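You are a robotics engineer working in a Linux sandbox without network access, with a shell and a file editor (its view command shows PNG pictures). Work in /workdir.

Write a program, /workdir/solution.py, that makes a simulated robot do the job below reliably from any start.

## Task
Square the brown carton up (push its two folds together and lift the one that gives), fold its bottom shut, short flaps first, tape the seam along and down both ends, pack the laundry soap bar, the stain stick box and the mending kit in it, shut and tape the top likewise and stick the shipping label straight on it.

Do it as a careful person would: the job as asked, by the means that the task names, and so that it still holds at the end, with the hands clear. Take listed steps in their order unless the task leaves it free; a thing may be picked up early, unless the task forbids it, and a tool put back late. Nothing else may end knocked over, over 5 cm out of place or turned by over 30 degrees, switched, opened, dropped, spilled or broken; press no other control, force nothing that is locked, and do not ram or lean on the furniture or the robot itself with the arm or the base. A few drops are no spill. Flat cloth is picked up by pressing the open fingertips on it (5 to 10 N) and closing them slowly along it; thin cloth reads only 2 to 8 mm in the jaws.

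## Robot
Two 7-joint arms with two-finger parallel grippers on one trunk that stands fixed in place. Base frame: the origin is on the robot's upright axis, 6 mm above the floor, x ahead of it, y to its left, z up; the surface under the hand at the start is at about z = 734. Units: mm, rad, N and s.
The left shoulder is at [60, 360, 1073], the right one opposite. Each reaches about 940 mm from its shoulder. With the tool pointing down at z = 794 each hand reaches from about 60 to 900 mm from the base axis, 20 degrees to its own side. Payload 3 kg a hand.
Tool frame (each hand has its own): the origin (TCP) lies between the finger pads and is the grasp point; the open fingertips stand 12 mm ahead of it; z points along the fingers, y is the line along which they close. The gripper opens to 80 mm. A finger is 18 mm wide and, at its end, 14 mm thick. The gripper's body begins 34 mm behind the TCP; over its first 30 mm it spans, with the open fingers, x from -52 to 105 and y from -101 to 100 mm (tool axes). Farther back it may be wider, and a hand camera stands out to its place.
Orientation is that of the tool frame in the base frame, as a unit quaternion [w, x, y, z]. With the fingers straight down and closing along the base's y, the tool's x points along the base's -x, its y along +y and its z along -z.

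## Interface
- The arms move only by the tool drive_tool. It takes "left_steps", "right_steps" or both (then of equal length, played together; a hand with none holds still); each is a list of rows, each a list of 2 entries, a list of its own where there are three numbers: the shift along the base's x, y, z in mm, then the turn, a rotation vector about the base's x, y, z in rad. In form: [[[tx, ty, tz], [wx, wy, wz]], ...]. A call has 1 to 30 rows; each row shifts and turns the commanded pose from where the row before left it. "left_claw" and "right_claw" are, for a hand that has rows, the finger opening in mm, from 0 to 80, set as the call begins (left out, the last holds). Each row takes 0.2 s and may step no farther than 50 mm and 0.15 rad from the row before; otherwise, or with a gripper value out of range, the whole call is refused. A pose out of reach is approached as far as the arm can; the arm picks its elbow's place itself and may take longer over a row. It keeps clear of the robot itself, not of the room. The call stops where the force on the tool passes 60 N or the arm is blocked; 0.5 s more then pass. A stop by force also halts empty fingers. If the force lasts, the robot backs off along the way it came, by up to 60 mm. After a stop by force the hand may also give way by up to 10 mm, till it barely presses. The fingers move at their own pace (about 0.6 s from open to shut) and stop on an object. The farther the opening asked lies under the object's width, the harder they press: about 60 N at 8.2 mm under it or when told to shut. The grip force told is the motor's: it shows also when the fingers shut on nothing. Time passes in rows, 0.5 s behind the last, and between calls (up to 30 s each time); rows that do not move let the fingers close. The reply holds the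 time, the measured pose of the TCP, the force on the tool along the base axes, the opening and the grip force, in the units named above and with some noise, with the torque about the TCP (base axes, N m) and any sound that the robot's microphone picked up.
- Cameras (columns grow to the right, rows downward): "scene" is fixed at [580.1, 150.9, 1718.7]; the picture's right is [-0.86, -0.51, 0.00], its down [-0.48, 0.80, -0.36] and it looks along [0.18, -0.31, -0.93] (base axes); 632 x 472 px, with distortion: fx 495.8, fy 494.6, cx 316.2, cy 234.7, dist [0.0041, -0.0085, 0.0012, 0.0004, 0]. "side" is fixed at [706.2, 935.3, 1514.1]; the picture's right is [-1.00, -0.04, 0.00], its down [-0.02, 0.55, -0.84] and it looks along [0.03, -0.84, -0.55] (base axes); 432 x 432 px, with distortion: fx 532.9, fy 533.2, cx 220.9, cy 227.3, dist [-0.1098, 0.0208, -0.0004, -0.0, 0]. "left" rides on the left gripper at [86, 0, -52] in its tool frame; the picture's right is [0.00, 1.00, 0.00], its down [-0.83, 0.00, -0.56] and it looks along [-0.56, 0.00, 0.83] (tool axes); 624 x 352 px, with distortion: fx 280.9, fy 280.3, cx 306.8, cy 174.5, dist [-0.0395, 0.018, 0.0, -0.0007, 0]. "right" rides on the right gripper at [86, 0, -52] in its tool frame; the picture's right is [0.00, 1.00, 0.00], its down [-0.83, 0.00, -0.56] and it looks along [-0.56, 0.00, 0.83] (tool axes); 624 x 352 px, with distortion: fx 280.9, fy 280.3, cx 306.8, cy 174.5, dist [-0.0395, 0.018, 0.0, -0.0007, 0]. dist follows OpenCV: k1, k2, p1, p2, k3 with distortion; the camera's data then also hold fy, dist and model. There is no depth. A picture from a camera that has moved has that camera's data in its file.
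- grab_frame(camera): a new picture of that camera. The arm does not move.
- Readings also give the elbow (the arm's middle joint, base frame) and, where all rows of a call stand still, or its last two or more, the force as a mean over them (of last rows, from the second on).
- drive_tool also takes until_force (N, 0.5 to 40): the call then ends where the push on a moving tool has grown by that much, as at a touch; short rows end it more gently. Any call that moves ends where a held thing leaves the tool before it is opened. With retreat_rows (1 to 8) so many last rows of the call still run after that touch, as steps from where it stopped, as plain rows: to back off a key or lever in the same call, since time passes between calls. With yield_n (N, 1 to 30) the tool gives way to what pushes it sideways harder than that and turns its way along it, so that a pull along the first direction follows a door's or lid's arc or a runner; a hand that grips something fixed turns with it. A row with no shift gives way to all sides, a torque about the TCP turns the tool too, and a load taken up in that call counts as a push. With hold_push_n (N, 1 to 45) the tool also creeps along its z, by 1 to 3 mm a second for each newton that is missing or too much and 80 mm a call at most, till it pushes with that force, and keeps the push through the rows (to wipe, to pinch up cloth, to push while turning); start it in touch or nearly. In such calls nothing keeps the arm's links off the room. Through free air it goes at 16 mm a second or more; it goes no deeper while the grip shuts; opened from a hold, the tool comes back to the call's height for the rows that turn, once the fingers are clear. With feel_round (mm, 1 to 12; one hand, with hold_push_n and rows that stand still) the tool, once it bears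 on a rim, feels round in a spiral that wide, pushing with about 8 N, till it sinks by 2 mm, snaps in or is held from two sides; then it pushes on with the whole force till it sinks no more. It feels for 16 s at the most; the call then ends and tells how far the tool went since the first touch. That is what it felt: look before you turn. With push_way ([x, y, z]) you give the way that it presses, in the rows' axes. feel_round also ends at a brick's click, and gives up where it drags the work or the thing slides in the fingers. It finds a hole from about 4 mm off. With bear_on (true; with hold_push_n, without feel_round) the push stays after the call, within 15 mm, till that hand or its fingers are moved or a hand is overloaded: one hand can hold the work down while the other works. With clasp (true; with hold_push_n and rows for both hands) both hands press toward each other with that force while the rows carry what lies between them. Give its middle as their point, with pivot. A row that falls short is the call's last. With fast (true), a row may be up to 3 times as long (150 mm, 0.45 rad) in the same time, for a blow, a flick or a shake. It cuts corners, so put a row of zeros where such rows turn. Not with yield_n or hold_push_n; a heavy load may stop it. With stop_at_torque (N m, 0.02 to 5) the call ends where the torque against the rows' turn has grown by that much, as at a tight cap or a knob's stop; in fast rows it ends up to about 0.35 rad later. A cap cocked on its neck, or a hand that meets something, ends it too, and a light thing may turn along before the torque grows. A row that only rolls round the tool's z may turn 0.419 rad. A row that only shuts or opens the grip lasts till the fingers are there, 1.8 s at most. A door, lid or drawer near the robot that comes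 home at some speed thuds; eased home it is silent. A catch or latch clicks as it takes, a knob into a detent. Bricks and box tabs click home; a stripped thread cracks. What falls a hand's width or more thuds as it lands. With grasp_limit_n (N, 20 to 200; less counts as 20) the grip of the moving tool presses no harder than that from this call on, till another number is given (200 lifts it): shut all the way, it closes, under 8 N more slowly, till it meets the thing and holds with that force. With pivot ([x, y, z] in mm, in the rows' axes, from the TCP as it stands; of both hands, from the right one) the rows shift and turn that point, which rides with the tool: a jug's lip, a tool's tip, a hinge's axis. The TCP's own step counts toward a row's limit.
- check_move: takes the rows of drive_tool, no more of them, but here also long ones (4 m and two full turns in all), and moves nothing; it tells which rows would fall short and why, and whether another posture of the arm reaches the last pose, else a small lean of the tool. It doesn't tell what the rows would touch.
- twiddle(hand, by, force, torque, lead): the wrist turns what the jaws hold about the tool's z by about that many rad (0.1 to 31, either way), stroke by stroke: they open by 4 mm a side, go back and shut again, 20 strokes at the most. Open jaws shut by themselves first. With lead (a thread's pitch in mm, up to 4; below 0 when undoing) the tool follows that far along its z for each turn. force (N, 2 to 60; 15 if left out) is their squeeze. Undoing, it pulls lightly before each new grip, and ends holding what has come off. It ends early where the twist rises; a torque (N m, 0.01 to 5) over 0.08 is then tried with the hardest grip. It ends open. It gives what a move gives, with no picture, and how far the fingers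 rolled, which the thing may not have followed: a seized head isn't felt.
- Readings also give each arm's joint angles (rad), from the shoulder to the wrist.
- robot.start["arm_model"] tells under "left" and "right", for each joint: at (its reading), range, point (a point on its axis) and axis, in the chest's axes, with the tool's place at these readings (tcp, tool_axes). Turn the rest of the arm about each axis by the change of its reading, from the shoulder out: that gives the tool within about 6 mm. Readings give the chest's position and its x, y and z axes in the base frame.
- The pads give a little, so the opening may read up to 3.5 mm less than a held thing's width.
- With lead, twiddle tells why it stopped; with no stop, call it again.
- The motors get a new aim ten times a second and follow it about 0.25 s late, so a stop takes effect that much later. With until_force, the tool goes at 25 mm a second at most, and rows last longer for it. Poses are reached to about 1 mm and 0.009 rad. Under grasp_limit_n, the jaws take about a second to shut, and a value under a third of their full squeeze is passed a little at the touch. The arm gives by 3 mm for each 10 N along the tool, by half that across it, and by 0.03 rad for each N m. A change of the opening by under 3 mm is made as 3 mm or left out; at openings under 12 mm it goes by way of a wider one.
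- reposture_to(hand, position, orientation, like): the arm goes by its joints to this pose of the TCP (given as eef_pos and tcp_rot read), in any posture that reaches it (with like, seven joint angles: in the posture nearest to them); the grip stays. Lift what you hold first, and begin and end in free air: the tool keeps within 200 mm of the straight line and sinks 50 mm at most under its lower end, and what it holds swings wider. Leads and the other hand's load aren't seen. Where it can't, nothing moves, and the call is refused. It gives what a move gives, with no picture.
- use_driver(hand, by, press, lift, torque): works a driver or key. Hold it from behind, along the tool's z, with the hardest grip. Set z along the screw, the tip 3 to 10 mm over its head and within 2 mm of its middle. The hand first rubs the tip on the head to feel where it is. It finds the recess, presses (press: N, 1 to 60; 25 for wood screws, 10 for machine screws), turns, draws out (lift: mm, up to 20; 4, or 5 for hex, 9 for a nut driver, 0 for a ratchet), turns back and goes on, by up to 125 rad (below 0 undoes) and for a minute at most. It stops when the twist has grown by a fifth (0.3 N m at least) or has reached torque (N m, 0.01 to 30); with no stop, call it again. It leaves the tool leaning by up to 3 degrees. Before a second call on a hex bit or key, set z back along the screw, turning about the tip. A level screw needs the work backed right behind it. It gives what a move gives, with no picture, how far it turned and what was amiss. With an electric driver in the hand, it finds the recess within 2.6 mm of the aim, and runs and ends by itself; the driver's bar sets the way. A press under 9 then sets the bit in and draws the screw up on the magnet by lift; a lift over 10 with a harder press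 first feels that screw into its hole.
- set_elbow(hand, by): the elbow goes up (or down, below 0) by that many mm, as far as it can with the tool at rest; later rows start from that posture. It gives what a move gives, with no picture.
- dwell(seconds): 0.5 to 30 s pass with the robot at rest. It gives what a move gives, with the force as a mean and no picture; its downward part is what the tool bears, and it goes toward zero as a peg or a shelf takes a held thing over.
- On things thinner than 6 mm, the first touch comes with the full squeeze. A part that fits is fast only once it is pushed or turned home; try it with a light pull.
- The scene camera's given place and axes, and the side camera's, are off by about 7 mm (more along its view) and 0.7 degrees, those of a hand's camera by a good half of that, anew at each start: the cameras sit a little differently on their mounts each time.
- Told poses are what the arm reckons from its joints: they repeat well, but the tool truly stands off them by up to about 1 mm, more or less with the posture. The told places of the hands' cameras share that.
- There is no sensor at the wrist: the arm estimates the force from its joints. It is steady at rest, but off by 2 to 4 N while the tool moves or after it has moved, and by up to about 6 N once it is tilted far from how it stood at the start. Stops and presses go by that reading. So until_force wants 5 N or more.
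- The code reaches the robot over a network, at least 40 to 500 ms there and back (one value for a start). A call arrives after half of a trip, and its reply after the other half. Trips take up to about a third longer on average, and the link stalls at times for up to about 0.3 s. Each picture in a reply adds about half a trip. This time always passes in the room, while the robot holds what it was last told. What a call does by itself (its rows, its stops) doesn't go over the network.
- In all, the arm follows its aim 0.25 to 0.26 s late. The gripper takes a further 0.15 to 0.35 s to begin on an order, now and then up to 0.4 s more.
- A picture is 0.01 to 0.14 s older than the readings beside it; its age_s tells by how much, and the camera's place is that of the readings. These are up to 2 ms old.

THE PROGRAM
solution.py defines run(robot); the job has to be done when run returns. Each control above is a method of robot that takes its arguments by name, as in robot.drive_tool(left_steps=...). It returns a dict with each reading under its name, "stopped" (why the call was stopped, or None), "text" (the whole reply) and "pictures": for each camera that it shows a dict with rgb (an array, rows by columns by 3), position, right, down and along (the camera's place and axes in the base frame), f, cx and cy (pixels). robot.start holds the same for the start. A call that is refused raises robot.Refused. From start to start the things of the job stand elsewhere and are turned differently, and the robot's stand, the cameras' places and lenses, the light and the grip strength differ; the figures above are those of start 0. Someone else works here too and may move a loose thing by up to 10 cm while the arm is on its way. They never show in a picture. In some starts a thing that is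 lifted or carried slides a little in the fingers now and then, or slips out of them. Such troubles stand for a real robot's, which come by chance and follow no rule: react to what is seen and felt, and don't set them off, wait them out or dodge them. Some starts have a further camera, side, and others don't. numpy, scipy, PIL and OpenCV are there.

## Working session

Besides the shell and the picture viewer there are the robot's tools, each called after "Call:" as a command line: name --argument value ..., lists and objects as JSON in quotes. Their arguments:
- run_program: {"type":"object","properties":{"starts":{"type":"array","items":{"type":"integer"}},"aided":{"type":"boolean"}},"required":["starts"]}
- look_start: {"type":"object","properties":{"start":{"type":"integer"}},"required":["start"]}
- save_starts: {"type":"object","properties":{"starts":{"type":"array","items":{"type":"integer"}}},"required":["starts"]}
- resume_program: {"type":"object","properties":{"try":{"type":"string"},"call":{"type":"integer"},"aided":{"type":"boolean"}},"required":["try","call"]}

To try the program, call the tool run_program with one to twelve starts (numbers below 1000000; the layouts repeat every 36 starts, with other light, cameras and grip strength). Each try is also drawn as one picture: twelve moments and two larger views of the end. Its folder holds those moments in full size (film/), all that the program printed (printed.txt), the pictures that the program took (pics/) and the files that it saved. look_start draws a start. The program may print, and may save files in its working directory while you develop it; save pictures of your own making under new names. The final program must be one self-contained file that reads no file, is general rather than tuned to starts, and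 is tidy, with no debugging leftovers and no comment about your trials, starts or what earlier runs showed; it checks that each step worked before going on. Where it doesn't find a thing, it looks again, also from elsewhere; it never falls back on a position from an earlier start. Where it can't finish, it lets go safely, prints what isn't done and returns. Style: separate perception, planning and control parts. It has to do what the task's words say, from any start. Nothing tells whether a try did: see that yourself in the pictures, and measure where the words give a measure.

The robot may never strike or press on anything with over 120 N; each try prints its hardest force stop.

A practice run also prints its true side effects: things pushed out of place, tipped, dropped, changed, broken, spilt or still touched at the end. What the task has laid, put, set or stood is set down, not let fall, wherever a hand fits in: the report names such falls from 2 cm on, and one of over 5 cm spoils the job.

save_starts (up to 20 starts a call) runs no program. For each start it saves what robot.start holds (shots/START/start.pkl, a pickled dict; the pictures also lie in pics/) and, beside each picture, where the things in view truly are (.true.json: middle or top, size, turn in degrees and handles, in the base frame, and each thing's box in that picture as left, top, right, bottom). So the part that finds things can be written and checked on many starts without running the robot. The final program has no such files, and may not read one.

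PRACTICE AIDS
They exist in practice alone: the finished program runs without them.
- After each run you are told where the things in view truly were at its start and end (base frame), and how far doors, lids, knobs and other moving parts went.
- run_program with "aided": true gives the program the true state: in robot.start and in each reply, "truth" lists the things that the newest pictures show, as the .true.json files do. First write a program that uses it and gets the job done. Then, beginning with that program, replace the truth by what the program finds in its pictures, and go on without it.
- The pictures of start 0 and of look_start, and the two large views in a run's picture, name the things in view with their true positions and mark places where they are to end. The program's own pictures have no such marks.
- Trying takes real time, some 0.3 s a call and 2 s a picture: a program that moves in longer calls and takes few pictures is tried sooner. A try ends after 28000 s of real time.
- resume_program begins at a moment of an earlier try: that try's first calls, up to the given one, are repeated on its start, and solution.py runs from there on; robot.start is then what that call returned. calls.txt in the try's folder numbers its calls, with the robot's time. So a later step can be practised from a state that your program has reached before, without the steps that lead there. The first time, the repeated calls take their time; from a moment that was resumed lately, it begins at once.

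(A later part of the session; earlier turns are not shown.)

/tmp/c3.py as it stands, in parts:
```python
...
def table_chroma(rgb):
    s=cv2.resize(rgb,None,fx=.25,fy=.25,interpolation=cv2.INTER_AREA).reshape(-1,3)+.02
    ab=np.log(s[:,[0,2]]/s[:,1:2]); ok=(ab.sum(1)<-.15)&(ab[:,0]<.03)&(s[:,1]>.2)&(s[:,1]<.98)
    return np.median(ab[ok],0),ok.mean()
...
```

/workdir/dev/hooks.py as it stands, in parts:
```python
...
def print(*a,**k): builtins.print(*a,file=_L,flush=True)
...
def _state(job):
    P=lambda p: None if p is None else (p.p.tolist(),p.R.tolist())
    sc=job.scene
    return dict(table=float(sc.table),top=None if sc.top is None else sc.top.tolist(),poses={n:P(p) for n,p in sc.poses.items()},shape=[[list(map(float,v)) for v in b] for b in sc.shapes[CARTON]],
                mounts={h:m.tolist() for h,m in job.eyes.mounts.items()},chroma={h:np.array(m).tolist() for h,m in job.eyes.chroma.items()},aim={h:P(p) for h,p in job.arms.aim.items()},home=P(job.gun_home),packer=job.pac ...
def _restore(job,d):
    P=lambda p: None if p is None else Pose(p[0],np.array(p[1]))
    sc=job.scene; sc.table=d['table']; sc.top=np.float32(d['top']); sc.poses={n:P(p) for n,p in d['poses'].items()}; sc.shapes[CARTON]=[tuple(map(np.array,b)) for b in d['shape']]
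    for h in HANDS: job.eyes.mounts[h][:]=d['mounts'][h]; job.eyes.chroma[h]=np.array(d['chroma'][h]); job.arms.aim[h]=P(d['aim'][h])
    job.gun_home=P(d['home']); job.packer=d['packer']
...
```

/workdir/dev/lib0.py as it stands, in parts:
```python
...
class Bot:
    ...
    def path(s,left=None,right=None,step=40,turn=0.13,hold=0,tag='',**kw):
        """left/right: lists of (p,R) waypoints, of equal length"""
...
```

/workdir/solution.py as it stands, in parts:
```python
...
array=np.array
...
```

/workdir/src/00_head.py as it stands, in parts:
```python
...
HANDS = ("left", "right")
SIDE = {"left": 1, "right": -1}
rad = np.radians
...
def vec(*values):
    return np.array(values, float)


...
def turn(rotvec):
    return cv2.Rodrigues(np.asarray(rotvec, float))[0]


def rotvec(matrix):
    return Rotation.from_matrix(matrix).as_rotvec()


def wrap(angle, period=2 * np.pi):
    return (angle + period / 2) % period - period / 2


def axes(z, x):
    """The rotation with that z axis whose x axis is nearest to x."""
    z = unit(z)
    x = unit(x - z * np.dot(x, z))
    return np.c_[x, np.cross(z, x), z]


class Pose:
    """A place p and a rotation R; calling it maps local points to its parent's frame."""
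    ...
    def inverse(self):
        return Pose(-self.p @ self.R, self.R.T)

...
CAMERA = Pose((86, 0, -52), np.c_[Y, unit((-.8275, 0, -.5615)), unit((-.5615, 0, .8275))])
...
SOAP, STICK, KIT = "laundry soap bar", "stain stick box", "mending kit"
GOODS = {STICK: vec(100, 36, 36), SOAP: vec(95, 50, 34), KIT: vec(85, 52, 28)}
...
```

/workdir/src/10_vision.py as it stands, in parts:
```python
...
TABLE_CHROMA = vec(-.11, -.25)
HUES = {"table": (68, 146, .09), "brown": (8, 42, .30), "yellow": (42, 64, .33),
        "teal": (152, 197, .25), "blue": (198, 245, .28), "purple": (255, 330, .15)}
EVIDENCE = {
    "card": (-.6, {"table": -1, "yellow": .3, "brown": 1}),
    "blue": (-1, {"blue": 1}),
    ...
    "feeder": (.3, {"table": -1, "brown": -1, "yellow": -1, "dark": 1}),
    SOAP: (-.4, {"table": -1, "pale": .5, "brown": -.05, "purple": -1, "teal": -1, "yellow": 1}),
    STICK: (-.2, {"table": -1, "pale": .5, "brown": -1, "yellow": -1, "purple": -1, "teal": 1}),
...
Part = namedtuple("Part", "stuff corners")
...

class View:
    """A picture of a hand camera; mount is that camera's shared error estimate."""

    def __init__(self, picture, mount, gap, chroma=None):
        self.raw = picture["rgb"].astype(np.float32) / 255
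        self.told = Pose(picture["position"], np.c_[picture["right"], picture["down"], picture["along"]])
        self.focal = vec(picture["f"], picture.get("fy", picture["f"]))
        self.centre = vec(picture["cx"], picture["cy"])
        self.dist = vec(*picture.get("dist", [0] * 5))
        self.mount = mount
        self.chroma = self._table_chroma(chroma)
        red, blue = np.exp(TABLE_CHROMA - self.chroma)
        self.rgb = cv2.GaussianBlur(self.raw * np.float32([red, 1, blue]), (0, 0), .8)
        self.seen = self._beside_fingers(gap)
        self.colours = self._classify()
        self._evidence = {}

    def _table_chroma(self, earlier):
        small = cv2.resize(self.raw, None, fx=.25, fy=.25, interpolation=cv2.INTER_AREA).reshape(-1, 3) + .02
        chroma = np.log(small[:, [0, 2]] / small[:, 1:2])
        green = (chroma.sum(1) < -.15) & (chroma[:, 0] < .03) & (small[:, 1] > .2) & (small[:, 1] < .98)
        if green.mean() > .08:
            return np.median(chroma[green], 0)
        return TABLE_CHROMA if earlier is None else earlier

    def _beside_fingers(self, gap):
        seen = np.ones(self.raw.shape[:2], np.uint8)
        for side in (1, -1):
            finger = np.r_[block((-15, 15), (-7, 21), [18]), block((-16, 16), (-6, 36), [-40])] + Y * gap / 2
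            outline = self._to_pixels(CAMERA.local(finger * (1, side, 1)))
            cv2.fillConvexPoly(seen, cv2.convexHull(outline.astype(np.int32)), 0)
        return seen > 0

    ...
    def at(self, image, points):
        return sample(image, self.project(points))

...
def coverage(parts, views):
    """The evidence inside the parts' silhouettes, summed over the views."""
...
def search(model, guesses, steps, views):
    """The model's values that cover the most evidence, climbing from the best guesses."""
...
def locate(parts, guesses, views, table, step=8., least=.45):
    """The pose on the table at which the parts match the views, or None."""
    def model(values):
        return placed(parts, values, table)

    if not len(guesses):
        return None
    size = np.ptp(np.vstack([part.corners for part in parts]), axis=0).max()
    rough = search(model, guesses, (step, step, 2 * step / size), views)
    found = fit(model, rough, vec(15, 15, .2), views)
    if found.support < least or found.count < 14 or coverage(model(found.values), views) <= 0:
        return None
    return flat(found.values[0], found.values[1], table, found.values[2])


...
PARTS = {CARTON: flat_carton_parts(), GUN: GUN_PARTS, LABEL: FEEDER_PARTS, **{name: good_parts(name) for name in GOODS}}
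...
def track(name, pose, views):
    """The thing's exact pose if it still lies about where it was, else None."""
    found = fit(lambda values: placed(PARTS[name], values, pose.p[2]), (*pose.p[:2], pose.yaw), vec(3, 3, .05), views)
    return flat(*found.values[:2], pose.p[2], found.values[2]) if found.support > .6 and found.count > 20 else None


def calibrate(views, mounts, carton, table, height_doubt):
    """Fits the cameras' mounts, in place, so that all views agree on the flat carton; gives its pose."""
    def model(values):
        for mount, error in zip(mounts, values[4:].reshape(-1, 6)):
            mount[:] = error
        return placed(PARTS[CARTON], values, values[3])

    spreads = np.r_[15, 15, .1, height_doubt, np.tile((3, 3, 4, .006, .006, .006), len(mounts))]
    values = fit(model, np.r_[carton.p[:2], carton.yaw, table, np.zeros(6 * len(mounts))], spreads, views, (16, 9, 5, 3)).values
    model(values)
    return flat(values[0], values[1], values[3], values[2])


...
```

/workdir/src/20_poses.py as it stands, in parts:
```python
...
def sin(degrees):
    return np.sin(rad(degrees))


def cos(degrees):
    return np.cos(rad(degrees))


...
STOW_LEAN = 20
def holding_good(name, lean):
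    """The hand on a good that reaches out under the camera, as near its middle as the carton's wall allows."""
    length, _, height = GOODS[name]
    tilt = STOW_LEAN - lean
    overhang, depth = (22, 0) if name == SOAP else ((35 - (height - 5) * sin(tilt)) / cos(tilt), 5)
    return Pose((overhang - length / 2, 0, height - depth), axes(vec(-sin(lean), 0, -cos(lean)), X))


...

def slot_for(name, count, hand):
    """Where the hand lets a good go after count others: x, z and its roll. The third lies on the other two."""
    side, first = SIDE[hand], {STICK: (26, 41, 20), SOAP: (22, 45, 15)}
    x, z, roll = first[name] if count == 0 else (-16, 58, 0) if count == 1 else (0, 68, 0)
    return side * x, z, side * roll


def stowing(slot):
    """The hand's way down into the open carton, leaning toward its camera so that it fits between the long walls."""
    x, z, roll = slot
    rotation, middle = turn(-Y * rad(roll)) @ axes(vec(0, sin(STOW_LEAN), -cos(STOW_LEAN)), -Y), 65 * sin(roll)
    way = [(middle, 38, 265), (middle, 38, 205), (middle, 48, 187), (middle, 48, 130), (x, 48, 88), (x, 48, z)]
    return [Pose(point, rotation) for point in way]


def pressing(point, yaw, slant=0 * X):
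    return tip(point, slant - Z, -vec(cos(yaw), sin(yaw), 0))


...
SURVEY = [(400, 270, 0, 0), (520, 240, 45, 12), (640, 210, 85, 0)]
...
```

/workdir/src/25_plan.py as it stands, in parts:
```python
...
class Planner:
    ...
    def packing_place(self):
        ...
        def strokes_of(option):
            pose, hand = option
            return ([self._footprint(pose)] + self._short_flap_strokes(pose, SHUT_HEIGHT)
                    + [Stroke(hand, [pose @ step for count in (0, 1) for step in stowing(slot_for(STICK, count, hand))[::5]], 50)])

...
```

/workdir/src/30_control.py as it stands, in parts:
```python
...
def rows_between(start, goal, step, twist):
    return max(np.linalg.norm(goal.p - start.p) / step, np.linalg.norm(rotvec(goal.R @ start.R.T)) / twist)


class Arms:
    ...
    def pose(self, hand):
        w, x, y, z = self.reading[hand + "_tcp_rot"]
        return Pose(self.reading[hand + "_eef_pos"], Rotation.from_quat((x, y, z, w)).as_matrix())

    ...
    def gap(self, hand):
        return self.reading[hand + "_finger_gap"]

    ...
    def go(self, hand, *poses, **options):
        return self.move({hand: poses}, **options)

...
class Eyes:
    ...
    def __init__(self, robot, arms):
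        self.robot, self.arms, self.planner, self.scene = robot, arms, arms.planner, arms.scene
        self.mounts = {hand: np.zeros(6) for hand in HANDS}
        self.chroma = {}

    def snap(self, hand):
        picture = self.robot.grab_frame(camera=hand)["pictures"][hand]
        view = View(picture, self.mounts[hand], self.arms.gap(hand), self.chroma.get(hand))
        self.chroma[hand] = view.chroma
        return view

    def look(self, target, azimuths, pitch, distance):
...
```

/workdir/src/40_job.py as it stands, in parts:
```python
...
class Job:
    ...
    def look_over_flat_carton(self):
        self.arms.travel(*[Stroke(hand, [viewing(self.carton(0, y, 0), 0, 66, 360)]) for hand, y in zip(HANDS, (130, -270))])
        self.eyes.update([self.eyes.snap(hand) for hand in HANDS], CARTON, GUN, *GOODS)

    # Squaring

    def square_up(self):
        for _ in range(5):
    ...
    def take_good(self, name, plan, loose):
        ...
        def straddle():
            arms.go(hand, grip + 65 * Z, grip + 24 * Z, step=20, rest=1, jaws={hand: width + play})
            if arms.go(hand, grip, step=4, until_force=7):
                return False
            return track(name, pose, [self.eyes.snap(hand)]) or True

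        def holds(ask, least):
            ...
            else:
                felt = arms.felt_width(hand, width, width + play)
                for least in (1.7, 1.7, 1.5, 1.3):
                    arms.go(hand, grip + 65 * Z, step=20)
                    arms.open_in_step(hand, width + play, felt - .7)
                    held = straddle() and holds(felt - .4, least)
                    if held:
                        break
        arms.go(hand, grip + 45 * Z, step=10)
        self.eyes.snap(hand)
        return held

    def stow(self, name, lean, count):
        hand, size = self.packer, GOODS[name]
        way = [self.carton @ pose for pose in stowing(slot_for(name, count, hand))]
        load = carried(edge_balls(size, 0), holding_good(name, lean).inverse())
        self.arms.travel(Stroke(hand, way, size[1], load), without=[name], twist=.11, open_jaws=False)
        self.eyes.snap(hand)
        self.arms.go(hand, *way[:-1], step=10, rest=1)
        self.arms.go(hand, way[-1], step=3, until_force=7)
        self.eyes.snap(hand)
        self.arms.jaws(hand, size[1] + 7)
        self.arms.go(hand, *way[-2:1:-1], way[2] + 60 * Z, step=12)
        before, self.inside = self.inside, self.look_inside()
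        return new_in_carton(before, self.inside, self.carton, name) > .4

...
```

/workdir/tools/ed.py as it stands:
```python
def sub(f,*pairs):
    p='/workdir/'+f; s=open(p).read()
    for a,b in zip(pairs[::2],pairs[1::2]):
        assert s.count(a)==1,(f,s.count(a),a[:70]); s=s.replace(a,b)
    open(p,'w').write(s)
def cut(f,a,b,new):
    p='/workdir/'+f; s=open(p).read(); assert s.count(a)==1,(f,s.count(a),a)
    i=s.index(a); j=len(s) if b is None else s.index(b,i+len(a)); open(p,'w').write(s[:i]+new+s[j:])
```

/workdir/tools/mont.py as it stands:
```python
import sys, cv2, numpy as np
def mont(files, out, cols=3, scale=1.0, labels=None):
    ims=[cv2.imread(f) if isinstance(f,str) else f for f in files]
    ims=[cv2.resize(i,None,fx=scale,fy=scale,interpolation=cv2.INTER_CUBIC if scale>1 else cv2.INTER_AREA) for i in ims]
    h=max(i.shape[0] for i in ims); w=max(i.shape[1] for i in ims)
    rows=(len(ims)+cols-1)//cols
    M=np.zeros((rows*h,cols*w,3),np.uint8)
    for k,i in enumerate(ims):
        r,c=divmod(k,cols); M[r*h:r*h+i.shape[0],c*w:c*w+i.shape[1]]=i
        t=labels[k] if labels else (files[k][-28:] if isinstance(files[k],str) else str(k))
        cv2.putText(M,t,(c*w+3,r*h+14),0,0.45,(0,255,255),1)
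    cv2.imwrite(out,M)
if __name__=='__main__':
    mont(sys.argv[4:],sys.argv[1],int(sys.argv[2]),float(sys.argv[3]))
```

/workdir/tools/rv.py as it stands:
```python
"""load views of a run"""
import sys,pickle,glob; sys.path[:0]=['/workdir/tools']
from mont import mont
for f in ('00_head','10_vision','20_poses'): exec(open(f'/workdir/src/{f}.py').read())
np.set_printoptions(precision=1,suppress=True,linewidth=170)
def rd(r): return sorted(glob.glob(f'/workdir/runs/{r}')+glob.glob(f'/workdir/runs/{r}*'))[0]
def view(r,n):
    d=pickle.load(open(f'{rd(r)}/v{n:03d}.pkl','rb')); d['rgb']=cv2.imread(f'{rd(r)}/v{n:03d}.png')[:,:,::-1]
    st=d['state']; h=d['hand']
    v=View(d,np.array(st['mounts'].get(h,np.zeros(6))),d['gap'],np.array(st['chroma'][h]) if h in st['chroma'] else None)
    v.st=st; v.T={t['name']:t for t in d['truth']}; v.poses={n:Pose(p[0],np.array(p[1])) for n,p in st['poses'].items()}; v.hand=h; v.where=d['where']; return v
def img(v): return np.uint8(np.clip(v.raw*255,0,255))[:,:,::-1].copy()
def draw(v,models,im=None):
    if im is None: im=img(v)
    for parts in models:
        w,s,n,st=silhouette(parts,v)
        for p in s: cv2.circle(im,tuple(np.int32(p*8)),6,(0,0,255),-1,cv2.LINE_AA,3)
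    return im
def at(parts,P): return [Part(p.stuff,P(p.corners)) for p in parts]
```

```bash
cd /workdir && PYTHONPATH=tools python3 - <<'EOF'
from ed import *
cut('src/20_poses.py','def slot_for(','def pressing(','''def stowing(name, count, hand):
    """The hand's way down to where it lets a good go after count others; the third lies on the other two.

    The hand leans toward its camera to fit between the long walls, and keeps its wrist off the end walls.
    """
    first = {STICK: (22, 27, 20, 41), SOAP: (17, 22, 15, 45)}
    *slot, z = first[name] if count == 0 else (-9, -16, 0, 58) if count == 1 else (-8, -6, 0, 68)
    entry, x, roll = SIDE[hand] * vec(*slot)
    rotation = turn(-Y * rad(roll)) @ axes(vec(0, sin(STOW_LEAN), -cos(STOW_LEAN)), -Y)
    way = [(entry, 38, 265), (entry, 38, 205), (entry, 48, 187), (entry, 48, 130), (x, 48, 88), (x, 48, z)]
    return [Pose(point, rotation) for point in way]


''')
sub('src/25_plan.py','stowing(slot_for(STICK, count, hand))','stowing(STICK, count, hand)')
sub('src/40_job.py','stowing(slot_for(name, count, hand))','stowing(name, count, hand)',
'''            return track(name, pose, [self.eyes.snap(hand)]) or True
''','''            seen = close_up(name, pose, self.eyes.snap(hand), lifted=False)
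            return bool(seen) and rows_between(seen, pose, 8, .1) < 1
''',
'''        self.eyes.snap(hand)
        self.arms.go(hand, *way[:-1], step=10, rest=1)
        self.arms.go(hand, way[-1], step=3, until_force=7)
        self.eyes.snap(hand)
''','''        close_up(name, self.arms.pose(hand) @ holding_good(name, lean).inverse(), self.eyes.snap(hand), lifted=True)
        self.arms.go(hand, *way[:-1], step=10, rest=1)
        self.arms.go(hand, way[-1], step=3, until_force=7)
''','''        arms.go(hand, grip + 45 * Z, step=10)
        self.eyes.snap(hand)
''','''        arms.go(hand, grip + 45 * Z, step=10)
''')
sub('src/10_vision.py','''def calibrate(''','''def filled(parts, views):
    """The mean evidence inside the parts' silhouettes, from -1 to 1."""
    return coverage(parts, views) / max(coverage([Part("anything", part.corners) for part in parts], views), 1)


def close_up(name, pose, view, lifted):
    """The pose of a good between the fingers, lying or held about as expected; else None."""
    def moved(values):
        return pose @ Pose(values[:3], turn(values[3:]))

    def model(values):
        return [Part(part.stuff, moved(values)(part.corners)) for part in PARTS[name]]

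    guesses = [(0, 0, -15 * np.sin(sag), 0, sag, 0) for sag in (0, .25, .5)[:3 if lifted else 1]]
    values = search(model, guesses, (3, 1, 2, 0, .08, 0) if lifted else (2, 2, 1, 0, 0, .04), [view])
    return moved(values) if filled(model(values), [view]) > .5 else None


def calibrate(''','''    "card": (-.6,''','''    "anything": (1, {}),
    "card": (-.6,''',
'coverage(model(found.values), views) <= 0','filled(model(found.values), views) < .25')
open('/workdir/dev/trace.txt','a').write('close_up\n')
EOF
cat > /tmp/t.py <<'EOF'
import sys; sys.path[:0]=['/workdir/tools']
from rv import *
for n,name,lean,l in ((177,STICK,20,0),(187,STICK,20,0),(191,STICK,20,1),(194,STICK,20,1),(209,SOAP,20,0),(222,SOAP,20,0),(229,SOAP,20,1),(258,KIT,6,0),(271,KIT,6,0),(279,KIT,6,1),(213,SOAP,20,1)):
    v=view('048',n); P=v.told@CAMERA.inverse()@holding_good(name,lean).inverse(); r=close_up(name,P,v,l)
    t=v.T[name]
    if r is None: print(n,None); continue
    d=P.inverse()@r
    print(n,name[:5],d.p,np.degrees(rotvec(d.R)),'err',r(0,0,GOODS[name][2]/2)-t['centre'],round(np.degrees(wrap(r.yaw-rad(t['yaw']),np.pi)),1),round(filled(at(PARTS[name],r),[v]),2))
EOF
python3 /tmp/t.py; ./build
```

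```text
177 stain [-4.  0.  3.] [0. 0. 0.] err [-0.1  1.1 -0.5] 0.6 0.88
187 stain [-3.5  0.   3.3] [0.  0.  2.9] err [ 0.3 -1.   0.1] 3.4 0.86
191 stain [-6.   3.8  1.5] [ 0.   1.1 -0. ] err [-1.2  2.3 -1.7] 0.5 0.96
194 None
209 None
222 None
229 laund [-4.5  4.   3.5] [ 0.   2.3 -0. ] err [1.  1.8 0.2] -1.4 0.85
258 mendi [-2. -4.  3.] [-0. -0. -0.] err [0.7 0.2 0.8] 0.6 0.97
271 mendi [-1.   2.5  3.3] [-0.   0.  -1.1] err [ 1.1 -0.1  0.7] 0.5 0.96
279 mendi [-1.5  2.2  2.5] [ 0.  0. -0.] err [-0.   0.6 -0.1] 1.2 0.83
213 None
```

```bash
cd /workdir && cat > /tmp/t2.py <<'EOF'
import sys; sys.path[:0]=['/workdir/tools']
from rv import *
np.set_printoptions(precision=2)
o={'left':[],'right':[]}
for r in ('036_start5','048'):
  for f in sorted(glob.glob(rd(r)+'/v*.png')):
    n=int(f[-7:-4]); v=view(r,n)
    if v.hand in o: o[v.hand].append(f"{n}:{100*v.chroma[0]:.0f},{100*v.chroma[1]:.0f}")
for h in o: print(h,*o[h])
for n in (222,229):
    v=view('048',n); h,s,val=cv2.split(cv2.cvtColor(v.rgb,cv2.COLOR_RGB2HSV)); print(n,np.percentile(h[80:180,180:380],[5,50,95]),np.percentile(s[80:180,180:380],[5,50,95]))
EOF
python3 /tmp/t2.py
```

```text
left 3:-10,-31 7:-21,-38 11:-9,-31 22:-24,-45 25:-25,-45 43:-9,-28 54:-9,-27 67:-8,-26 252:-24,-45 297:-8,-27 308:-8,-27 319:-9,-27 330:-10,-28 367:-10,-28 373:-23,-45 381:-7,-20
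right 4:-17,-38 8:-19,-39 12:-15,-36 26:-17,-37 44:-15,-38 55:-17,-38 68:-16,-38 171:-18,-39 174:-15,-35 177:-22,-39 187:-23,-39 191:-20,-36 194:-39,-20 197:-39,-20 202:-16,-38 206:-14,-39 209:-20,-44 213:-18,-43 216:-14,-39 219:-14,-39 222:-17,-44 226:-17,-41 229:1,-18 232:1,-18 237:-15,-35 255:-15,-37 258:-20,-37 271:-20,-37 275:-18,-37 279:1,-18 282:1,-18 287:-15,-34 298:-15,-36 309:-15,-36 320:-15,-36 331:-15,-36 338:-20,-38 341:-23,-36 345:-2,-21 368:-15,-36
222 [37.22 38.19 39.31] [0.74 0.76 0.78]
229 [46.81 48.16 51.8 ] [0.71 0.77 0.8 ]
```

```bash
cd /workdir && PYTHONPATH=tools python3 - <<'EOF'
from ed import *
cut('src/10_vision.py','    def _table_chroma(self','    def _beside_fingers','')
sub('src/10_vision.py','''class View:
''','''def table_chroma(rgb):
    """The logarithms of the table's red and blue over its green, which tell the colour cast; or None."""
    small = cv2.resize(rgb, None, fx=.25, fy=.25, interpolation=cv2.INTER_AREA).reshape(-1, 3) / 255 + .02
    chroma = np.log(small[:, [0, 2]] / small[:, 1:2])
    green = (chroma.sum(1) < -.15) & (chroma[:, 0] < .03) & (small[:, 1] > .2) & (small[:, 1] < .98)
    return np.median(chroma[green], 0) if green.mean() > .08 else None


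class View:
''','gap, chroma=None):','gap, chroma):','''        self.chroma = self._table_chroma(chroma)
        red, blue = np.exp(TABLE_CHROMA - self.chroma)''','''        red, blue = np.exp(TABLE_CHROMA - chroma)''',
'"yellow": (42, 64, .33),\n       ','"amber": (36, 42, .6),\n        "yellow": (42, 64, .33),',
'"brown": -.05, "purple"','"brown": -.05, "amber": .7, "purple"')
sub('src/30_control.py','''        self.chroma = {}
''','''        self.chromas = {hand: [] for hand in HANDS}
''','''        view = View(picture, self.mounts[hand], self.arms.gap(hand), self.chroma.get(hand))
        self.chroma[hand] = view.chroma
        return view
''','''        chroma, chromas = table_chroma(picture["rgb"]), self.chromas[hand]
        if chroma is not None and len(chromas) < len(SURVEY):
            chromas.append(chroma)
        return View(picture, self.mounts[hand], self.arms.gap(hand), np.mean(chromas or [TABLE_CHROMA], 0))
''')
sub('dev/hooks.py',"chroma={h:np.array(m).tolist() for h,m in job.eyes.chroma.items()}","chroma={h:np.mean(m,0).tolist() for h,m in job.eyes.chromas.items() if m}","job.eyes.chroma[h]=np.array(d['chroma'][h])","job.eyes.chromas[h]=[np.array(d['chroma'][h])]*3")
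sub('tools/rv.py',"if h in st['chroma'] else None)","if h in st['chroma'] else table_chroma(d['rgb']))")
EOF
sed -i "s/v=view('048',n); P=/v=view('048',n); d=pickle.load(open(rd('048')+f'\/v{n}.pkl','rb')); d['rgb']=img(v)[:,:,::-1]; T=v.T; v=View(d,v.mount,d['gap'],vec(-.17,-.38)); v.T=T; P=/" /tmp/t.py; python3 /tmp/t.py; ./build
```

```text
177 stain [-4.  0.  3.] [0. 0. 0.] err [-0.1  1.1 -0.5] 0.6 0.88
187 stain [-3.5  0.   3.3] [0.  0.  2.9] err [ 0.3 -1.   0.1] 3.4 0.87
191 stain [-6.   3.8  1.5] [ 0.   1.1 -0. ] err [-1.2  2.3 -1.7] 0.5 0.96
194 stain [-6.   3.   4.8] [-0.   5.2 -0. ] err [-0.8  2.1  1.5] -1.4 0.93
209 None
222 laund [-6.  4.  0.] [-0.   0.  -0.6] err [-1.9 -0.  -3.1] -0.5 0.55
229 None
258 mendi [-2. -4.  3.] [-0. -0. -0.] err [0.7 0.2 0.8] 0.6 0.96
271 mendi [-1.   2.   3.3] [-0.   0.  -0.6] err [ 0.7 -0.3  0.7] 1.0 0.95
279 mendi [-2.2  2.2  4.3] [ 0.   3.4 -0. ] err [0.5 0.6 1.6] 1.2 0.93
213 None
```

Call:
run_program --starts '[2,0,1,3]' --aided true

```text
start 2: the program ran to its end; ended at 79 s after 45 calls; force stops 1, the hardest at 60 N; side effects: parcel right is still touched; parcel back is still touched; parcel left is still touched; picture: runs/052_start2/film.png
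truly, at the start (base frame, mm): brown carton middle [602.0, -132.0, 735.0], turned -84.0 degrees; laundry soap bar middle [576.0, 73.0, 750.0], turned 175.0 degrees; brown carton inside top [557.0, -137.0, 821.0], turned -84.0 degrees; stain stick box middle [439.0, 116.0, 751.0], turned -74.0 degrees; mending kit middle [608.0, 188.0, 747.0], turned -167.0 degrees; shipping label middle [728.0, 148.0, 808.0], turned -100.0 degrees; brown carton back wall middle [618.0, -301.0, 744.0], turned to 178.0 degrees (shut 90.0, open 0.0); brown carton back top flap middle [712.0, -292.0, 744.0], turned to 0.0 degrees (shut 90.0, open 0.0); brown carton right wall middle [622.0, -336.0, 738.0], turned to 2.0 degrees (shut 90.0, open 0.0); brown carton back bottom flap middle [525.0, -310.0, 744.0], turned to 0.0 degrees (shut 90.0, open 0.0); brown carton right top flap middle [711.0, -327.0, 738.0], turned to -0.0 degrees (shut 90.0, open 0.0); brown carton right bottom flap middle [532.0, -345.0, 738.0], turned to -0.0 degrees (shut 90.0, open 0.0); brown carton left wall middle [598.0, -97.0, 741.0], turned to 2.0 degrees (shut 90.0, open 0.0); brown carton front top flap middle [695.0, -123.0, 735.0], turned to 0.0 degrees (shut 90.0, open 0.0); brown carton left top flap middle [688.0, -88.0, 741.0], turned to 0.0 degrees (shut 90.0, open 0.0); brown carton front bottom flap middle [508.0, -141.0, 735.0], turned to 0.0 degrees (shut 90.0, open 0.0)
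truly, at the end (base frame, mm): brown carton middle [526.0, -171.0, 740.0], turned -84.0 degrees; laundry soap bar middle [576.0, 73.0, 750.0], turned 175.0 degrees; brown carton inside top [481.0, -172.0, 826.0], turned -84.0 degrees; stain stick box middle [439.0, 116.0, 751.0], turned -74.0 degrees; mending kit middle [608.0, 188.0, 747.0], turned -167.0 degrees; shipping label middle [728.0, 148.0, 808.0], turned -100.0 degrees; brown carton right wall middle [547.0, -371.0, 773.0], turned to 16.8 degrees (shut 90.0, open 0.0); brown carton back wall middle [542.0, -330.0, 800.0], turned to 163.2 degrees (shut 90.0, open 0.0); brown carton left wall middle [522.0, -131.0, 766.0], turned to 16.8 degrees (shut 90.0, open 0.0); brown carton right bottom flap middle [457.0, -380.0, 773.0], turned to -0.0 degrees (shut 90.0, open 0.0); brown carton right top flap middle [636.0, -361.0, 773.0], turned to -0.0 degrees (shut 90.0, open 0.0); brown carton back bottom flap middle [449.0, -340.0, 800.0], turned to 0.0 degrees (shut 90.0, open 0.0); brown carton left top flap middle [611.0, -121.0, 766.0], turned to 0.0 degrees (shut 90.0, open 0.0); brown carton back top flap middle [636.0, -321.0, 800.0], turned to 0.0 degrees (shut 90.0, open 0.0); brown carton left bottom flap middle [432.0, -140.0, 766.0], turned to 0.0 degrees (shut 90.0, open 0.0); brown carton front top flap middle [619.0, -161.0, 740.0], turned to 0.0 degrees (shut 90.0, open 0.0)
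truly, parts that move: brown carton back wall turns from 90 (shut) to 0 (open) degrees: 178 at the start, 163.2 to 178 on the way, 163.2 at the end; brown carton back top flap turns from 90 (shut) to 0 (open) degrees: 0 at the start, 0 to 0 on the way, 0 at the end; brown carton right wall turns from 90 (shut) to 0 (open) degrees: 2 at the start, 2 to 16.8 on the way, 16.8 at the end; brown carton back bottom flap turns from 90 (shut) to 0 (open) degrees: 0 at the start, 0 to 0 on the way, 0 at the end; brown carton right top flap turns from 90 (shut) to 0 (open) degrees: -0 at the start, -0 to -0 on the way, -0 at the end; brown carton right bottom flap turns from 90 (shut) to 0 (open) degrees: -0 at the start, -0 to -0 on the way, -0 at the end; brown carton left wall turns from 90 (shut) to 0 (open) degrees: 2 at the start, 2 to 16.8 on the way, 16.8 at the end; brown carton front top flap turns from 90 (shut) to 0 (open) degrees: 0 at the start, 0 to 0 on the way, 0 at the end
FAILED step 1 call 45: Stopped stopped in row 10 (left hand): the force on the tool passed its limit at 60 N (the readings are from after the stop); the commanded pose is now the me sim 79s real 69s

start 0: the program ran to its end; ended at 51 s after 30 calls; force stops 0; side effects: none; picture: runs/052_start0/film.png
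truly, at the start (base frame, mm): brown carton middle [716.0, -137.0, 735.0], turned -95.0 degrees; laundry soap bar middle [659.0, 50.0, 751.0], turned -174.0 degrees; brown carton inside top [671.0, -133.0, 822.0], turned -95.0 degrees; stain stick box middle [668.0, 144.0, 752.0], turned 12.0 degrees; mending kit middle [778.0, 85.0, 748.0], turned -120.0 degrees; shipping label middle [893.0, 109.0, 809.0], turned -104.0 degrees; brown carton back bottom flap middle [607.0, -297.0, 745.0], turned to 0.0 degrees (shut 90.0, open 0.0); brown carton front bottom flap middle [622.0, -128.0, 735.0], turned to 0.0 degrees (shut 90.0, open 0.0); brown carton left bottom flap middle [629.0, -94.0, 742.0], turned to 0.0 degrees (shut 90.0, open 0.0); brown carton back wall middle [700.0, -306.0, 745.0], turned to 178.0 degrees (shut 90.0, open 0.0); brown carton left wall middle [719.0, -102.0, 742.0], turned to 2.0 degrees (shut 90.0, open 0.0); brown carton back top flap middle [794.0, -314.0, 745.0], turned to 0.0 degrees (shut 90.0, open 0.0); brown carton front top flap middle [809.0, -145.0, 735.0], turned to 0.0 degrees (shut 90.0, open 0.0)
truly, at the end (base frame, mm): brown carton middle [716.0, -137.0, 735.0], turned -95.0 degrees; laundry soap bar middle [659.0, 50.0, 751.0], turned -174.0 degrees; brown carton inside top [671.0, -133.0, 822.0], turned -95.0 degrees; stain stick box middle [668.0, 144.0, 752.0], turned 12.0 degrees; mending kit middle [778.0, 85.0, 748.0], turned -120.0 degrees; shipping label middle [893.0, 109.0, 809.0], turned -104.0 degrees; label feeder middle [919.0, 103.0, 771.0], turned -104.0 degrees; brown carton left bottom flap middle [629.0, -94.0, 742.0], turned to 0.0 degrees (shut 90.0, open 0.0); brown carton left wall middle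 [719.0, -102.0, 742.0], turned to 2.0 degrees (shut 90.0, open 0.0)
truly, parts that move: brown carton back bottom flap turns from 90 (shut) to 0 (open) degrees: 0 at the start, 0 to 0 on the way, 0 at the end; brown carton front bottom flap turns from 90 (shut) to 0 (open) degrees: 0 at the start, 0 to 0 on the way, 0 at the end; brown carton left bottom flap turns from 90 (shut) to 0 (open) degrees: 0 at the start, 0 to 0 on the way, 0 at the end; brown carton back wall turns from 90 (shut) to 0 (open) degrees: 178 at the start, 178 to 178 on the way, 178 at the end; brown carton left wall turns from 90 (shut) to 0 (open) degrees: 2 at the start, 2 to 2 on the way, 2 at the end; brown carton back top flap turns from 90 (shut) to 0 (open) degrees: 0 at the start, 0 to 0 on the way, 0 at the end; brown carton front top flap turns from 90 (shut) to 0 (open) degrees: 0 at the start, 0 to 0 on the way, 0 at the end; brown carton right bottom flap turns from 90 (shut) to 0 (open) degrees: -0 at the start, -0 to -0 on the way, -0 at the end
FAILED step 1 call 30: Failure no way was found to shift the carton sim 50s real 45s

start 1: the program ran to its end; ended at 479 s after 194 calls; force stops 0; side effects: none; picture: runs/052_start1/film.png
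truly, at the start (base frame, mm): brown carton middle [583.0, 7.0, 751.0], turned -93.0 degrees; laundry soap bar middle [420.0, 140.0, 766.0], turned -88.0 degrees; brown carton inside top [539.0, 9.0, 838.0], turned -93.0 degrees; stain stick box middle [450.0, 238.0, 767.0], turned 16.0 degrees; mending kit middle [571.0, 213.0, 763.0], turned -86.0 degrees; shipping label middle [675.0, 251.0, 824.0], turned -109.0 degrees; brown carton back wall middle [575.0, -163.0, 761.0], turned to 178.0 degrees (shut 90.0, open 0.0); brown carton back top flap middle [668.0, -168.0, 761.0], turned to 0.0 degrees (shut 90.0, open 0.0); brown carton right wall middle [573.0, -198.0, 754.0], turned to 2.0 degrees (shut 90.0, open 0.0); brown carton back bottom flap middle [481.0, -158.0, 761.0], turned to 0.0 degrees (shut 90.0, open 0.0); brown carton right top flap middle [663.0, -202.0, 754.0], turned to -0.0 degrees (shut 90.0, open 0.0); brown carton front top flap middle [677.0, 2.0, 751.0], turned to 0.0 degrees (shut 90.0, open 0.0); brown carton right bottom flap middle [483.0, -193.0, 754.0], turned to -0.0 degrees (shut 90.0, open 0.0); brown carton left wall middle [585.0, 42.0, 758.0], turned to 2.0 degrees (shut 90.0, open 0.0); brown carton left top flap middle [675.0, 37.0, 758.0], turned to 0.0 degrees (shut 90.0, open 0.0); brown carton front bottom flap middle [490.0, 12.0, 751.0], turned to 0.0 degrees (shut 90.0, open 0.0)
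truly, at the end (base frame, mm): brown carton middle [558.0, -132.0, 886.0], turned -36.0 degrees; laundry soap bar middle [420.0, 140.0, 766.0], turned -88.0 degrees; brown carton inside top [608.0, -62.0, 930.0], turned -36.0 degrees; stain stick box middle [450.0, 238.0, 767.0], turned 16.0 degrees; mending kit middle [571.0, 213.0, 763.0], turned -86.0 degrees; shipping label middle [675.0, 251.0, 824.0], turned -109.0 degrees; brown carton right wall middle [710.0, -135.0, 886.0], turned to 87.8 degrees (shut 90.0, open 0.0); brown carton right bottom flap middle [676.0, -109.0, 929.0], turned to 94.6 degrees (shut 90.0, open 0.0); brown carton back wall middle [664.0, 5.0, 886.0], turned to 92.2 degrees (shut 90.0, open 0.0); brown carton right top flap middle [710.0, -135.0, 796.0], turned to 0.0 degrees (shut 90.0, open 0.0); brown carton back bottom flap middle [639.0, -30.0, 936.0], turned to 90.3 degrees (shut 90.0, open 0.0); brown carton back top flap middle [664.0, 5.0, 792.0], turned to 0.3 degrees (shut 90.0, open 0.0); brown carton front bottom flap middle [583.0, -97.0, 936.0], turned to 90.3 degrees (shut 90.0, open 0.0); brown carton front top flap middle [558.0, -132.0, 792.0], turned to 0.8 degrees (shut 90.0, open 0.0); brown carton left bottom flap middle [546.0, -19.0, 928.0], turned to 95.6 degrees (shut 90.0, open 0.0); leaflet middle [977.0, -23.0, 882.0], turned -94.0 degrees
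truly, parts that move: brown carton back wall turns from 90 (shut) to 0 (open) degrees: 178 at the start, 45 to 178 on the way, 92.2 at the end; brown carton back top flap turns from 90 (shut) to 0 (open) degrees: 0 at the start, -0.5 to 0.3 on the way, 0.3 at the end; brown carton right wall turns from 90 (shut) to 0 (open) degrees: 2 at the start, 2 to 135 on the way, 87.8 at the end; brown carton back bottom flap turns from 90 (shut) to 0 (open) degrees: 0 at the start, 0 to 90.4 on the way, 90.3 at the end; brown carton right top flap turns from 90 (shut) to 0 (open) degrees: -0 at the start, -0 to -0 on the way, 0 at the end; brown carton front top flap turns from 90 (shut) to 0 (open) degrees: 0 at the start, 0 to 1.4 on the way, 0.8 at the end; brown carton right bottom flap turns from 90 (shut) to 0 (open) degrees: -0 at the start, -0 to 155.3 on the way, 94.6 at the end; brown carton left wall turns from 90 (shut) to 0 (open) degrees: 2 at the start, 2 to 135 on the way, 87.8 at the end
FAILED step 6 call 194: Failure the hands do not get hold of the carton sim 479s real 465s

start 3: the program ran to its end; ended at 48 s after 22 calls; force stops 0; side effects: none; picture: runs/052_start3/film.png
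truly, at the start (base frame, mm): brown carton middle [733.0, -156.0, 733.0], turned -93.0 degrees; laundry soap bar middle [771.0, 35.0, 748.0], turned -1.0 degrees; brown carton inside top [688.0, -153.0, 820.0], turned -93.0 degrees; stain stick box middle [643.0, 35.0, 749.0], turned 3.0 degrees; mending kit middle [716.0, 131.0, 745.0], turned -55.0 degrees; shipping label middle [920.0, 140.0, 806.0], turned -70.0 degrees; brown carton back bottom flap middle [630.0, -320.0, 743.0], turned to 0.0 degrees (shut 90.0, open 0.0); brown carton right bottom flap middle [632.0, -356.0, 736.0], turned to -0.0 degrees (shut 90.0, open 0.0); brown carton front bottom flap middle [639.0, -151.0, 733.0], turned to 0.0 degrees (shut 90.0, open 0.0); brown carton left bottom flap middle [645.0, -116.0, 740.0], turned to 0.0 degrees (shut 90.0, open 0.0); brown carton back wall middle [724.0, -325.0, 743.0], turned to 178.0 degrees (shut 90.0, open 0.0); brown carton right wall middle [722.0, -361.0, 736.0], turned to 2.0 degrees (shut 90.0, open 0.0); brown carton left wall middle [735.0, -121.0, 740.0], turned to 2.0 degrees (shut 90.0, open 0.0); label feeder middle [945.0, 149.0, 769.0], turned -70.0 degrees
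truly, at the end (base frame, mm): brown carton middle [733.0, -156.0, 733.0], turned -93.0 degrees; laundry soap bar middle [771.0, 35.0, 748.0], turned -1.0 degrees; brown carton inside top [688.0, -153.0, 820.0], turned -93.0 degrees; stain stick box middle [643.0, 35.0, 749.0], turned 3.0 degrees; mending kit middle [716.0, 131.0, 745.0], turned -55.0 degrees; shipping label middle [920.0, 140.0, 806.0], turned -70.0 degrees; label feeder middle [945.0, 149.0, 769.0], turned -70.0 degrees; brown carton left bottom flap middle [645.0, -116.0, 740.0], turned to 0.0 degrees (shut 90.0, open 0.0); brown carton left wall middle [735.0, -121.0, 740.0], turned to 2.0 degrees (shut 90.0, open 0.0); brown carton left top flap middle [825.0, -125.0, 740.0], turned to 0.0 degrees (shut 90.0, open 0.0); brown carton front bottom flap middle [639.0, -151.0, 733.0], turned to 0.0 degrees (shut 90.0, open 0.0); brown carton front top flap middle [827.0, -161.0, 733.0], turned to 0.0 degrees (shut 90.0, open 0.0)
truly, parts that move: brown carton back bottom flap turns from 90 (shut) to 0 (open) degrees: 0 at the start, 0 to 0 on the way, 0 at the end; brown carton right bottom flap turns from 90 (shut) to 0 (open) degrees: -0 at the start, -0 to -0 on the way, -0 at the end; brown carton front bottom flap turns from 90 (shut) to 0 (open) degrees: 0 at the start, 0 to 0 on the way, 0 at the end; brown carton left bottom flap turns from 90 (shut) to 0 (open) degrees: 0 at the start, 0 to 0 on the way, 0 at the end; brown carton back wall turns from 90 (shut) to 0 (open) degrees: 178 at the start, 178 to 178 on the way, 178 at the end; brown carton right wall turns from 90 (shut) to 0 (open) degrees: 2 at the start, 2 to 2 on the way, 2 at the end; brown carton left wall turns from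 90 (shut) to 0 (open) degrees: 2 at the start, 2 to 2 on the way, 2 at the end; brown carton right top flap turns from 90 (shut) to 0 (open) degrees: -0 at the start, -0 to -0 on the way, -0 at the end
FAILED step 1 call 22: Failure no way was found to shift the carton sim 47s real 40s
```

```bash
cd /workdir && W=150 ./lg 052_start2 "making_room" | grep -v "press\|travel" | tail -22; for s in 0 3; do grep "making_room\|_touch\|calibrate" runs/052_start$s/log.txt; done; grep "_touch\|calibrate" runs/052_start2/log.txt; W=150 N=300 ./lg 052_start1 "STEP 1" | grep "STEP\|open_out\|fit_\|tape_cover\|short_flap_a\|tumble\|flipping\|_place\|run_tape\|roll" | sed 's/ g22[^ ]*//; s/heard: //' | cut -c1-110
```

```text
     making_room -> (() ([-80. -10.   0.] 0 100)) 4s
[25] 50s drag |l 606,-192,761 F-0,-2,-2 g50.0
[32] 59s drag |l 529,-210,758 F2,1,4 g50.0
[33] 60s drag |l 528,-210,815 F-1,-2,-2 g50.0
[36] snap<look_over_flat_carton PIC left carto:525,-151,735/-84 bw=178 lw=2 rw=2
[37] snap<look_over_flat_carton PIC right carto:525,-151,735/-84 bw=178 lw=2 rw=2
     track carton -> 524.0,-150.0,5.7 
     track tape gun -> 750.0,-484.2,3.3 
     track stain stick box -> 438.2,115.0,106.2 
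     track laundry soap bar -> 575.2,72.5,-5.8 
[40] snap<square_up PIC left carto:525,-151,735/-84 bw=178 lw=2 rw=2
[41] snap<square_up PIC right carto:525,-151,735/-84 bw=178 lw=2 rw=2
     track carton -> 524.0,-150.0,5.7 
[42] 74s open_out |l 510,-15,759 F-1,-1,-0 g36.0 |r 549,-408,775 F-0,-0,3
[43] 75s open_out |l 510,-15,747 F-1,-1,-1 g36.0 |r 550,-409,763 F-1,-0,2
[44] 77s open_out |l 513,-21,746 F-4,21,2 g36.0 |r 549,-403,765 F3,-23,2/0.9
[45] 79s open_out |l 514,-41,746 F-2,4,-1 g35.8 |r 550,-414,824 F-2,-3,2/1.1 stopped in row 10 (left hand): the force on the tool passed its limit at 
FAILED step 1 call 45: Stopped stopped in row 10 (left hand): the force on the tool passed its limit at 60 N (the readings are from after the stop); t
<run_path>.Stopped: stopped in row 10 (left hand): the force on the tool passed its limit at 60 N (the readings are from after the stop); the commande

     calibrate -> 714.5,-136.8,-4.8 
[13] 21s travel<_touch_table  |r 554,-497,787 F1,-2,0 g14.2 q0.1,0.5,-0.3,2.3,0.4,0.4,-0.6
[14] 22s travel<_touch_table  |r 554,-496,787 F1,-3,-0 g14.2 q0.1,0.5,-0.3,2.3,0.4,0.4,-0.6
[15] 24s _touch_table<survey  |r 555,-496,765 F0,-1,1 g14.2
[16] 27s _touch_table<survey  |r 555,-496,746 F-0,-1,1 g14.2 q0.1,0.6,-0.3,2.3,0.5,0.3,-0.6 stopped in row 10 (right hand): the force on the tool changed by as much as was asked; the commanded pose now lies on the row's line, as far along as 
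[17] 28s _touch_table<survey  |r 555,-496,806 F0,-1,-2 g14.2
     _touch_table -> 734.10 
     calibrate -> 714.6,-137.2,-4.9 
     making_room -> (() ([-40. -20.   0.] 0 130)) 4s
     calibrate -> 732.0,-155.8,-2.7 
[13] 26s travel<_touch_table  |l 613,244,782 F-0,-1,1 g13.7 q0.2,0.6,-0.0,2.1,0.0,0.4,0.2
[14] 28s travel<_touch_table  |l 613,245,782 F-1,0,1 g13.7 q0.2,0.6,-0.0,2.1,0.0,0.4,0.2
[15] 30s _touch_table<survey  |l 612,245,760 F-0,0,1 g13.7
[16] 33s _touch_table<survey  |l 613,244,744 F-1,-1,0 g13.7 q0.2,0.6,-0.0,2.1,0.0,0.4,0.2 stopped in row 9 (left hand): the force on the tool changed by as much as was asked; the commanded pose now lies on the row's line, as far along as th
[17] 34s _touch_table<survey  |l 612,245,803 F0,-1,0 g13.7
     _touch_table -> 731.50 
     calibrate -> 732.3,-155.9,-2.8 
     making_room -> (() ([-40. -10.   0.] -12 130)) 2s
     calibrate -> 601.6,-132.2,5.5 
[13] 21s travel<_touch_table  |r 481,-492,781 F0,1,2 g14.4 q0.0,0.4,-0.2,2.6,0.4,0.2,-0.6
[14] 22s travel<_touch_table  |r 481,-492,781 F0,2,2 g14.4 q0.0,0.4,-0.3,2.6,0.4,0.3,-0.6
[15] 24s _touch_table<survey  |r 481,-492,759 F-0,1,3 g14.4
[16] 26s _touch_table<survey  |r 481,-492,745 F-0,0,5 g14.4 q-0.1,0.5,-0.2,2.5,0.4,0.2,-0.6 stopped in row 7 (right hand): the force on the tool changed by as much as was asked; the commanded pose now lies on the row's line, as far along as t
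[17] 27s _touch_table<survey  |r 481,-491,804 F-0,-0,1 g14.4
     _touch_table -> 733.20 
     calibrate -> 601.0,-131.9,5.7 
=== STEP 1 square the carton up call 22 real 34s cpu 9s
[44] 76s open_out |l 579,144,775 F1,-1,2 g36.6 |r 557,-251,794 F1,-0,0
[45] 77s open_out |l 579,145,763 F1,-2,2 g36.6 |r 557,-251,781 F2,0,1
[46] 78s open_out |l 580,138,763 F2,21,3 g36.6 |r 559,-244,781 F-0,-23,1/0.6
[47] 85s open_out |l 570,-17,764 F1,0,1 g36.6 |r 557,-266,945 F1,-3,0
     fit_tube -> (576.0,-154.3,-3.3 94.29) 
     fit_tube -> (576.3,-155.4,-3.2 90.40) 
=== STEP 2 stand it bottom up call 71 real 170s cpu 16s
[75] 200s tumble |l 558,-12,893 F-1,0,1 g29.4 |r 544,-296,893 F1,-0,1 g29.9
[76] 202s tumble |l 560,-19,893 F-1,10,3 g29.4/0.5 |r 544,-290,894 F1,-10,2 g29.9
[77] 206s tumble |l 632,-20,930 F-1,8,1 g29.4 |r 632,-292,931 F1,-7,1 g29.9
[78] 208s tumble |l 632,-20,909 F-1,9,1 g29.4 |r 632,-291,910 F1,-8,2 g29.9
[79] 210s tumble |l 631,2,910 F0,0,1 g29.4 |r 631,-313,909 F0,3,1 g29.9
     fit_standing -> (577.1,-154.0,89.9 -0.17 [ 1.48 -0.64]) 
=== STEP 3 fold the bottom's short flaps call 84 real 199s cpu 18s
     fit_standing -> (576.5,-153.3,90.2 0.62 [-0.61 -0.17]) 
     short_flap_angle -> 86 
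     short_flap_angle -> 84 
     fit_standing -> (576.4,-153.3,90.4 0.88 [-1.11 -0.09]) 
     short_flap_angle -> 94 
     short_flap_angle -> 93 
=== STEP 4 fold the bottom's long flaps call 106 real 241s cpu 20s
     taping_place -> 696.4,-93.3,-10.0 3s
     fit_standing -> (699.8,-93.8,-10.7 0.80 [ 0.14 -1.89]) 
     fit_standing -> (699.0,-93.8,-11.4 0.74 [52.66 52.36]) 
=== STEP 5 tape the bottom call 128 real 299s cpu 24s
[143] snap<run_tape PIC right carto:678,-179,886/-11/t90 bb=90 fb=90 lb=96 rb=95 bw=92 lw=88
[144] 367s roll |r 875,-128,1076 F2,0,-2
[145] 368s roll |r 875,-128,1076 F2,0,-2
[146] 370s roll |r 864,-126,1076 F2,0,-3
[147] 371s roll |r 862,-125,1076 F3,-0,-4
[148] 372s roll |r 860,-126,1076 F5,1,-4
[149] 373s roll |r 859,-126,1076 F7,-0,-3 rip
[150] 380s roll |r 784,-110,1128 F8,-0,-0 rip, rip
[151] 383s roll |r 737,-100,1130 F4,-0,5 rip
[152] 388s run_tape |l 694,-14,975 F-1,-1,2
[153] 390s run_tape |l 695,-15,952 F-4,2,22
[154] 397s roll |r 490,-51,1108 F4,0,7 g21.9/58.0 rip, rip, rip, rip, rip
[155] 398s roll |r 491,-51,1108 F3,0,7 g21.9/58.5
[156] 401s roll |r 462,-46,1086 F1,0,-2
[157] 402s roll |r 466,-46,1081 F-5,2,-2 rip
[158] 407s roll |r 442,-41,1017 F-4,3,-1 rip, rip
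[159] 410s roll |r 478,-48,1048 F-4,2,-5 snap
[160] 413s roll |r 459,-44,1065 F2,-0,-4
[161] 417s roll |r 472,-252,1169 F2,2,-3
     fit_standing -> (701.2,-93.6,-11.2 0.60 []) 
     tape_cover -> (1.00 1.00 1.00) 
=== STEP 6 turn the carton over call 182 real 449s cpu 26s
     flipping -> (701.2,-93.6,-11.2 -1 [35.  0. 55.] 25) 
[187] 470s tumble |l 755,5,898 F0,-0,3 g29.7 |r 714,-205,899 F1,-1,0 g30.6
[188] 472s tumble |l 754,-7,898 F0,-1,1 g29.7 |r 717,-194,899 F1,-0,1 g30.6
[189] 473s tumble |l 753,-8,898 F0,-1,1 g29.7 |r 717,-192,898 F1,-1,1 g30.6
[190] 474s tumble |l 753,-11,898 F0,-1,1 g29.7 |r 717,-190,898 F1,-0,0 g30.6
[191] 475s tumble |l 752,-12,899 F1,-1,1 g29.7 |r 718,-188,898 F1,-1,0 g30.6
[192] 476s tumble |l 752,-14,898 F0,0,0 g29.7 |r 718,-186,899 F1,-1,0 g30.6
[193] 478s tumble |l 751,-16,898 F1,1,1 g29.7 |r 719,-184,899 F0,-1,1 g30.6
[194] 479s tumble |l 751,-18,898 F1,-0,1 g29.7 |r 718,-182,899 F1,-2,-0 g30.6
```

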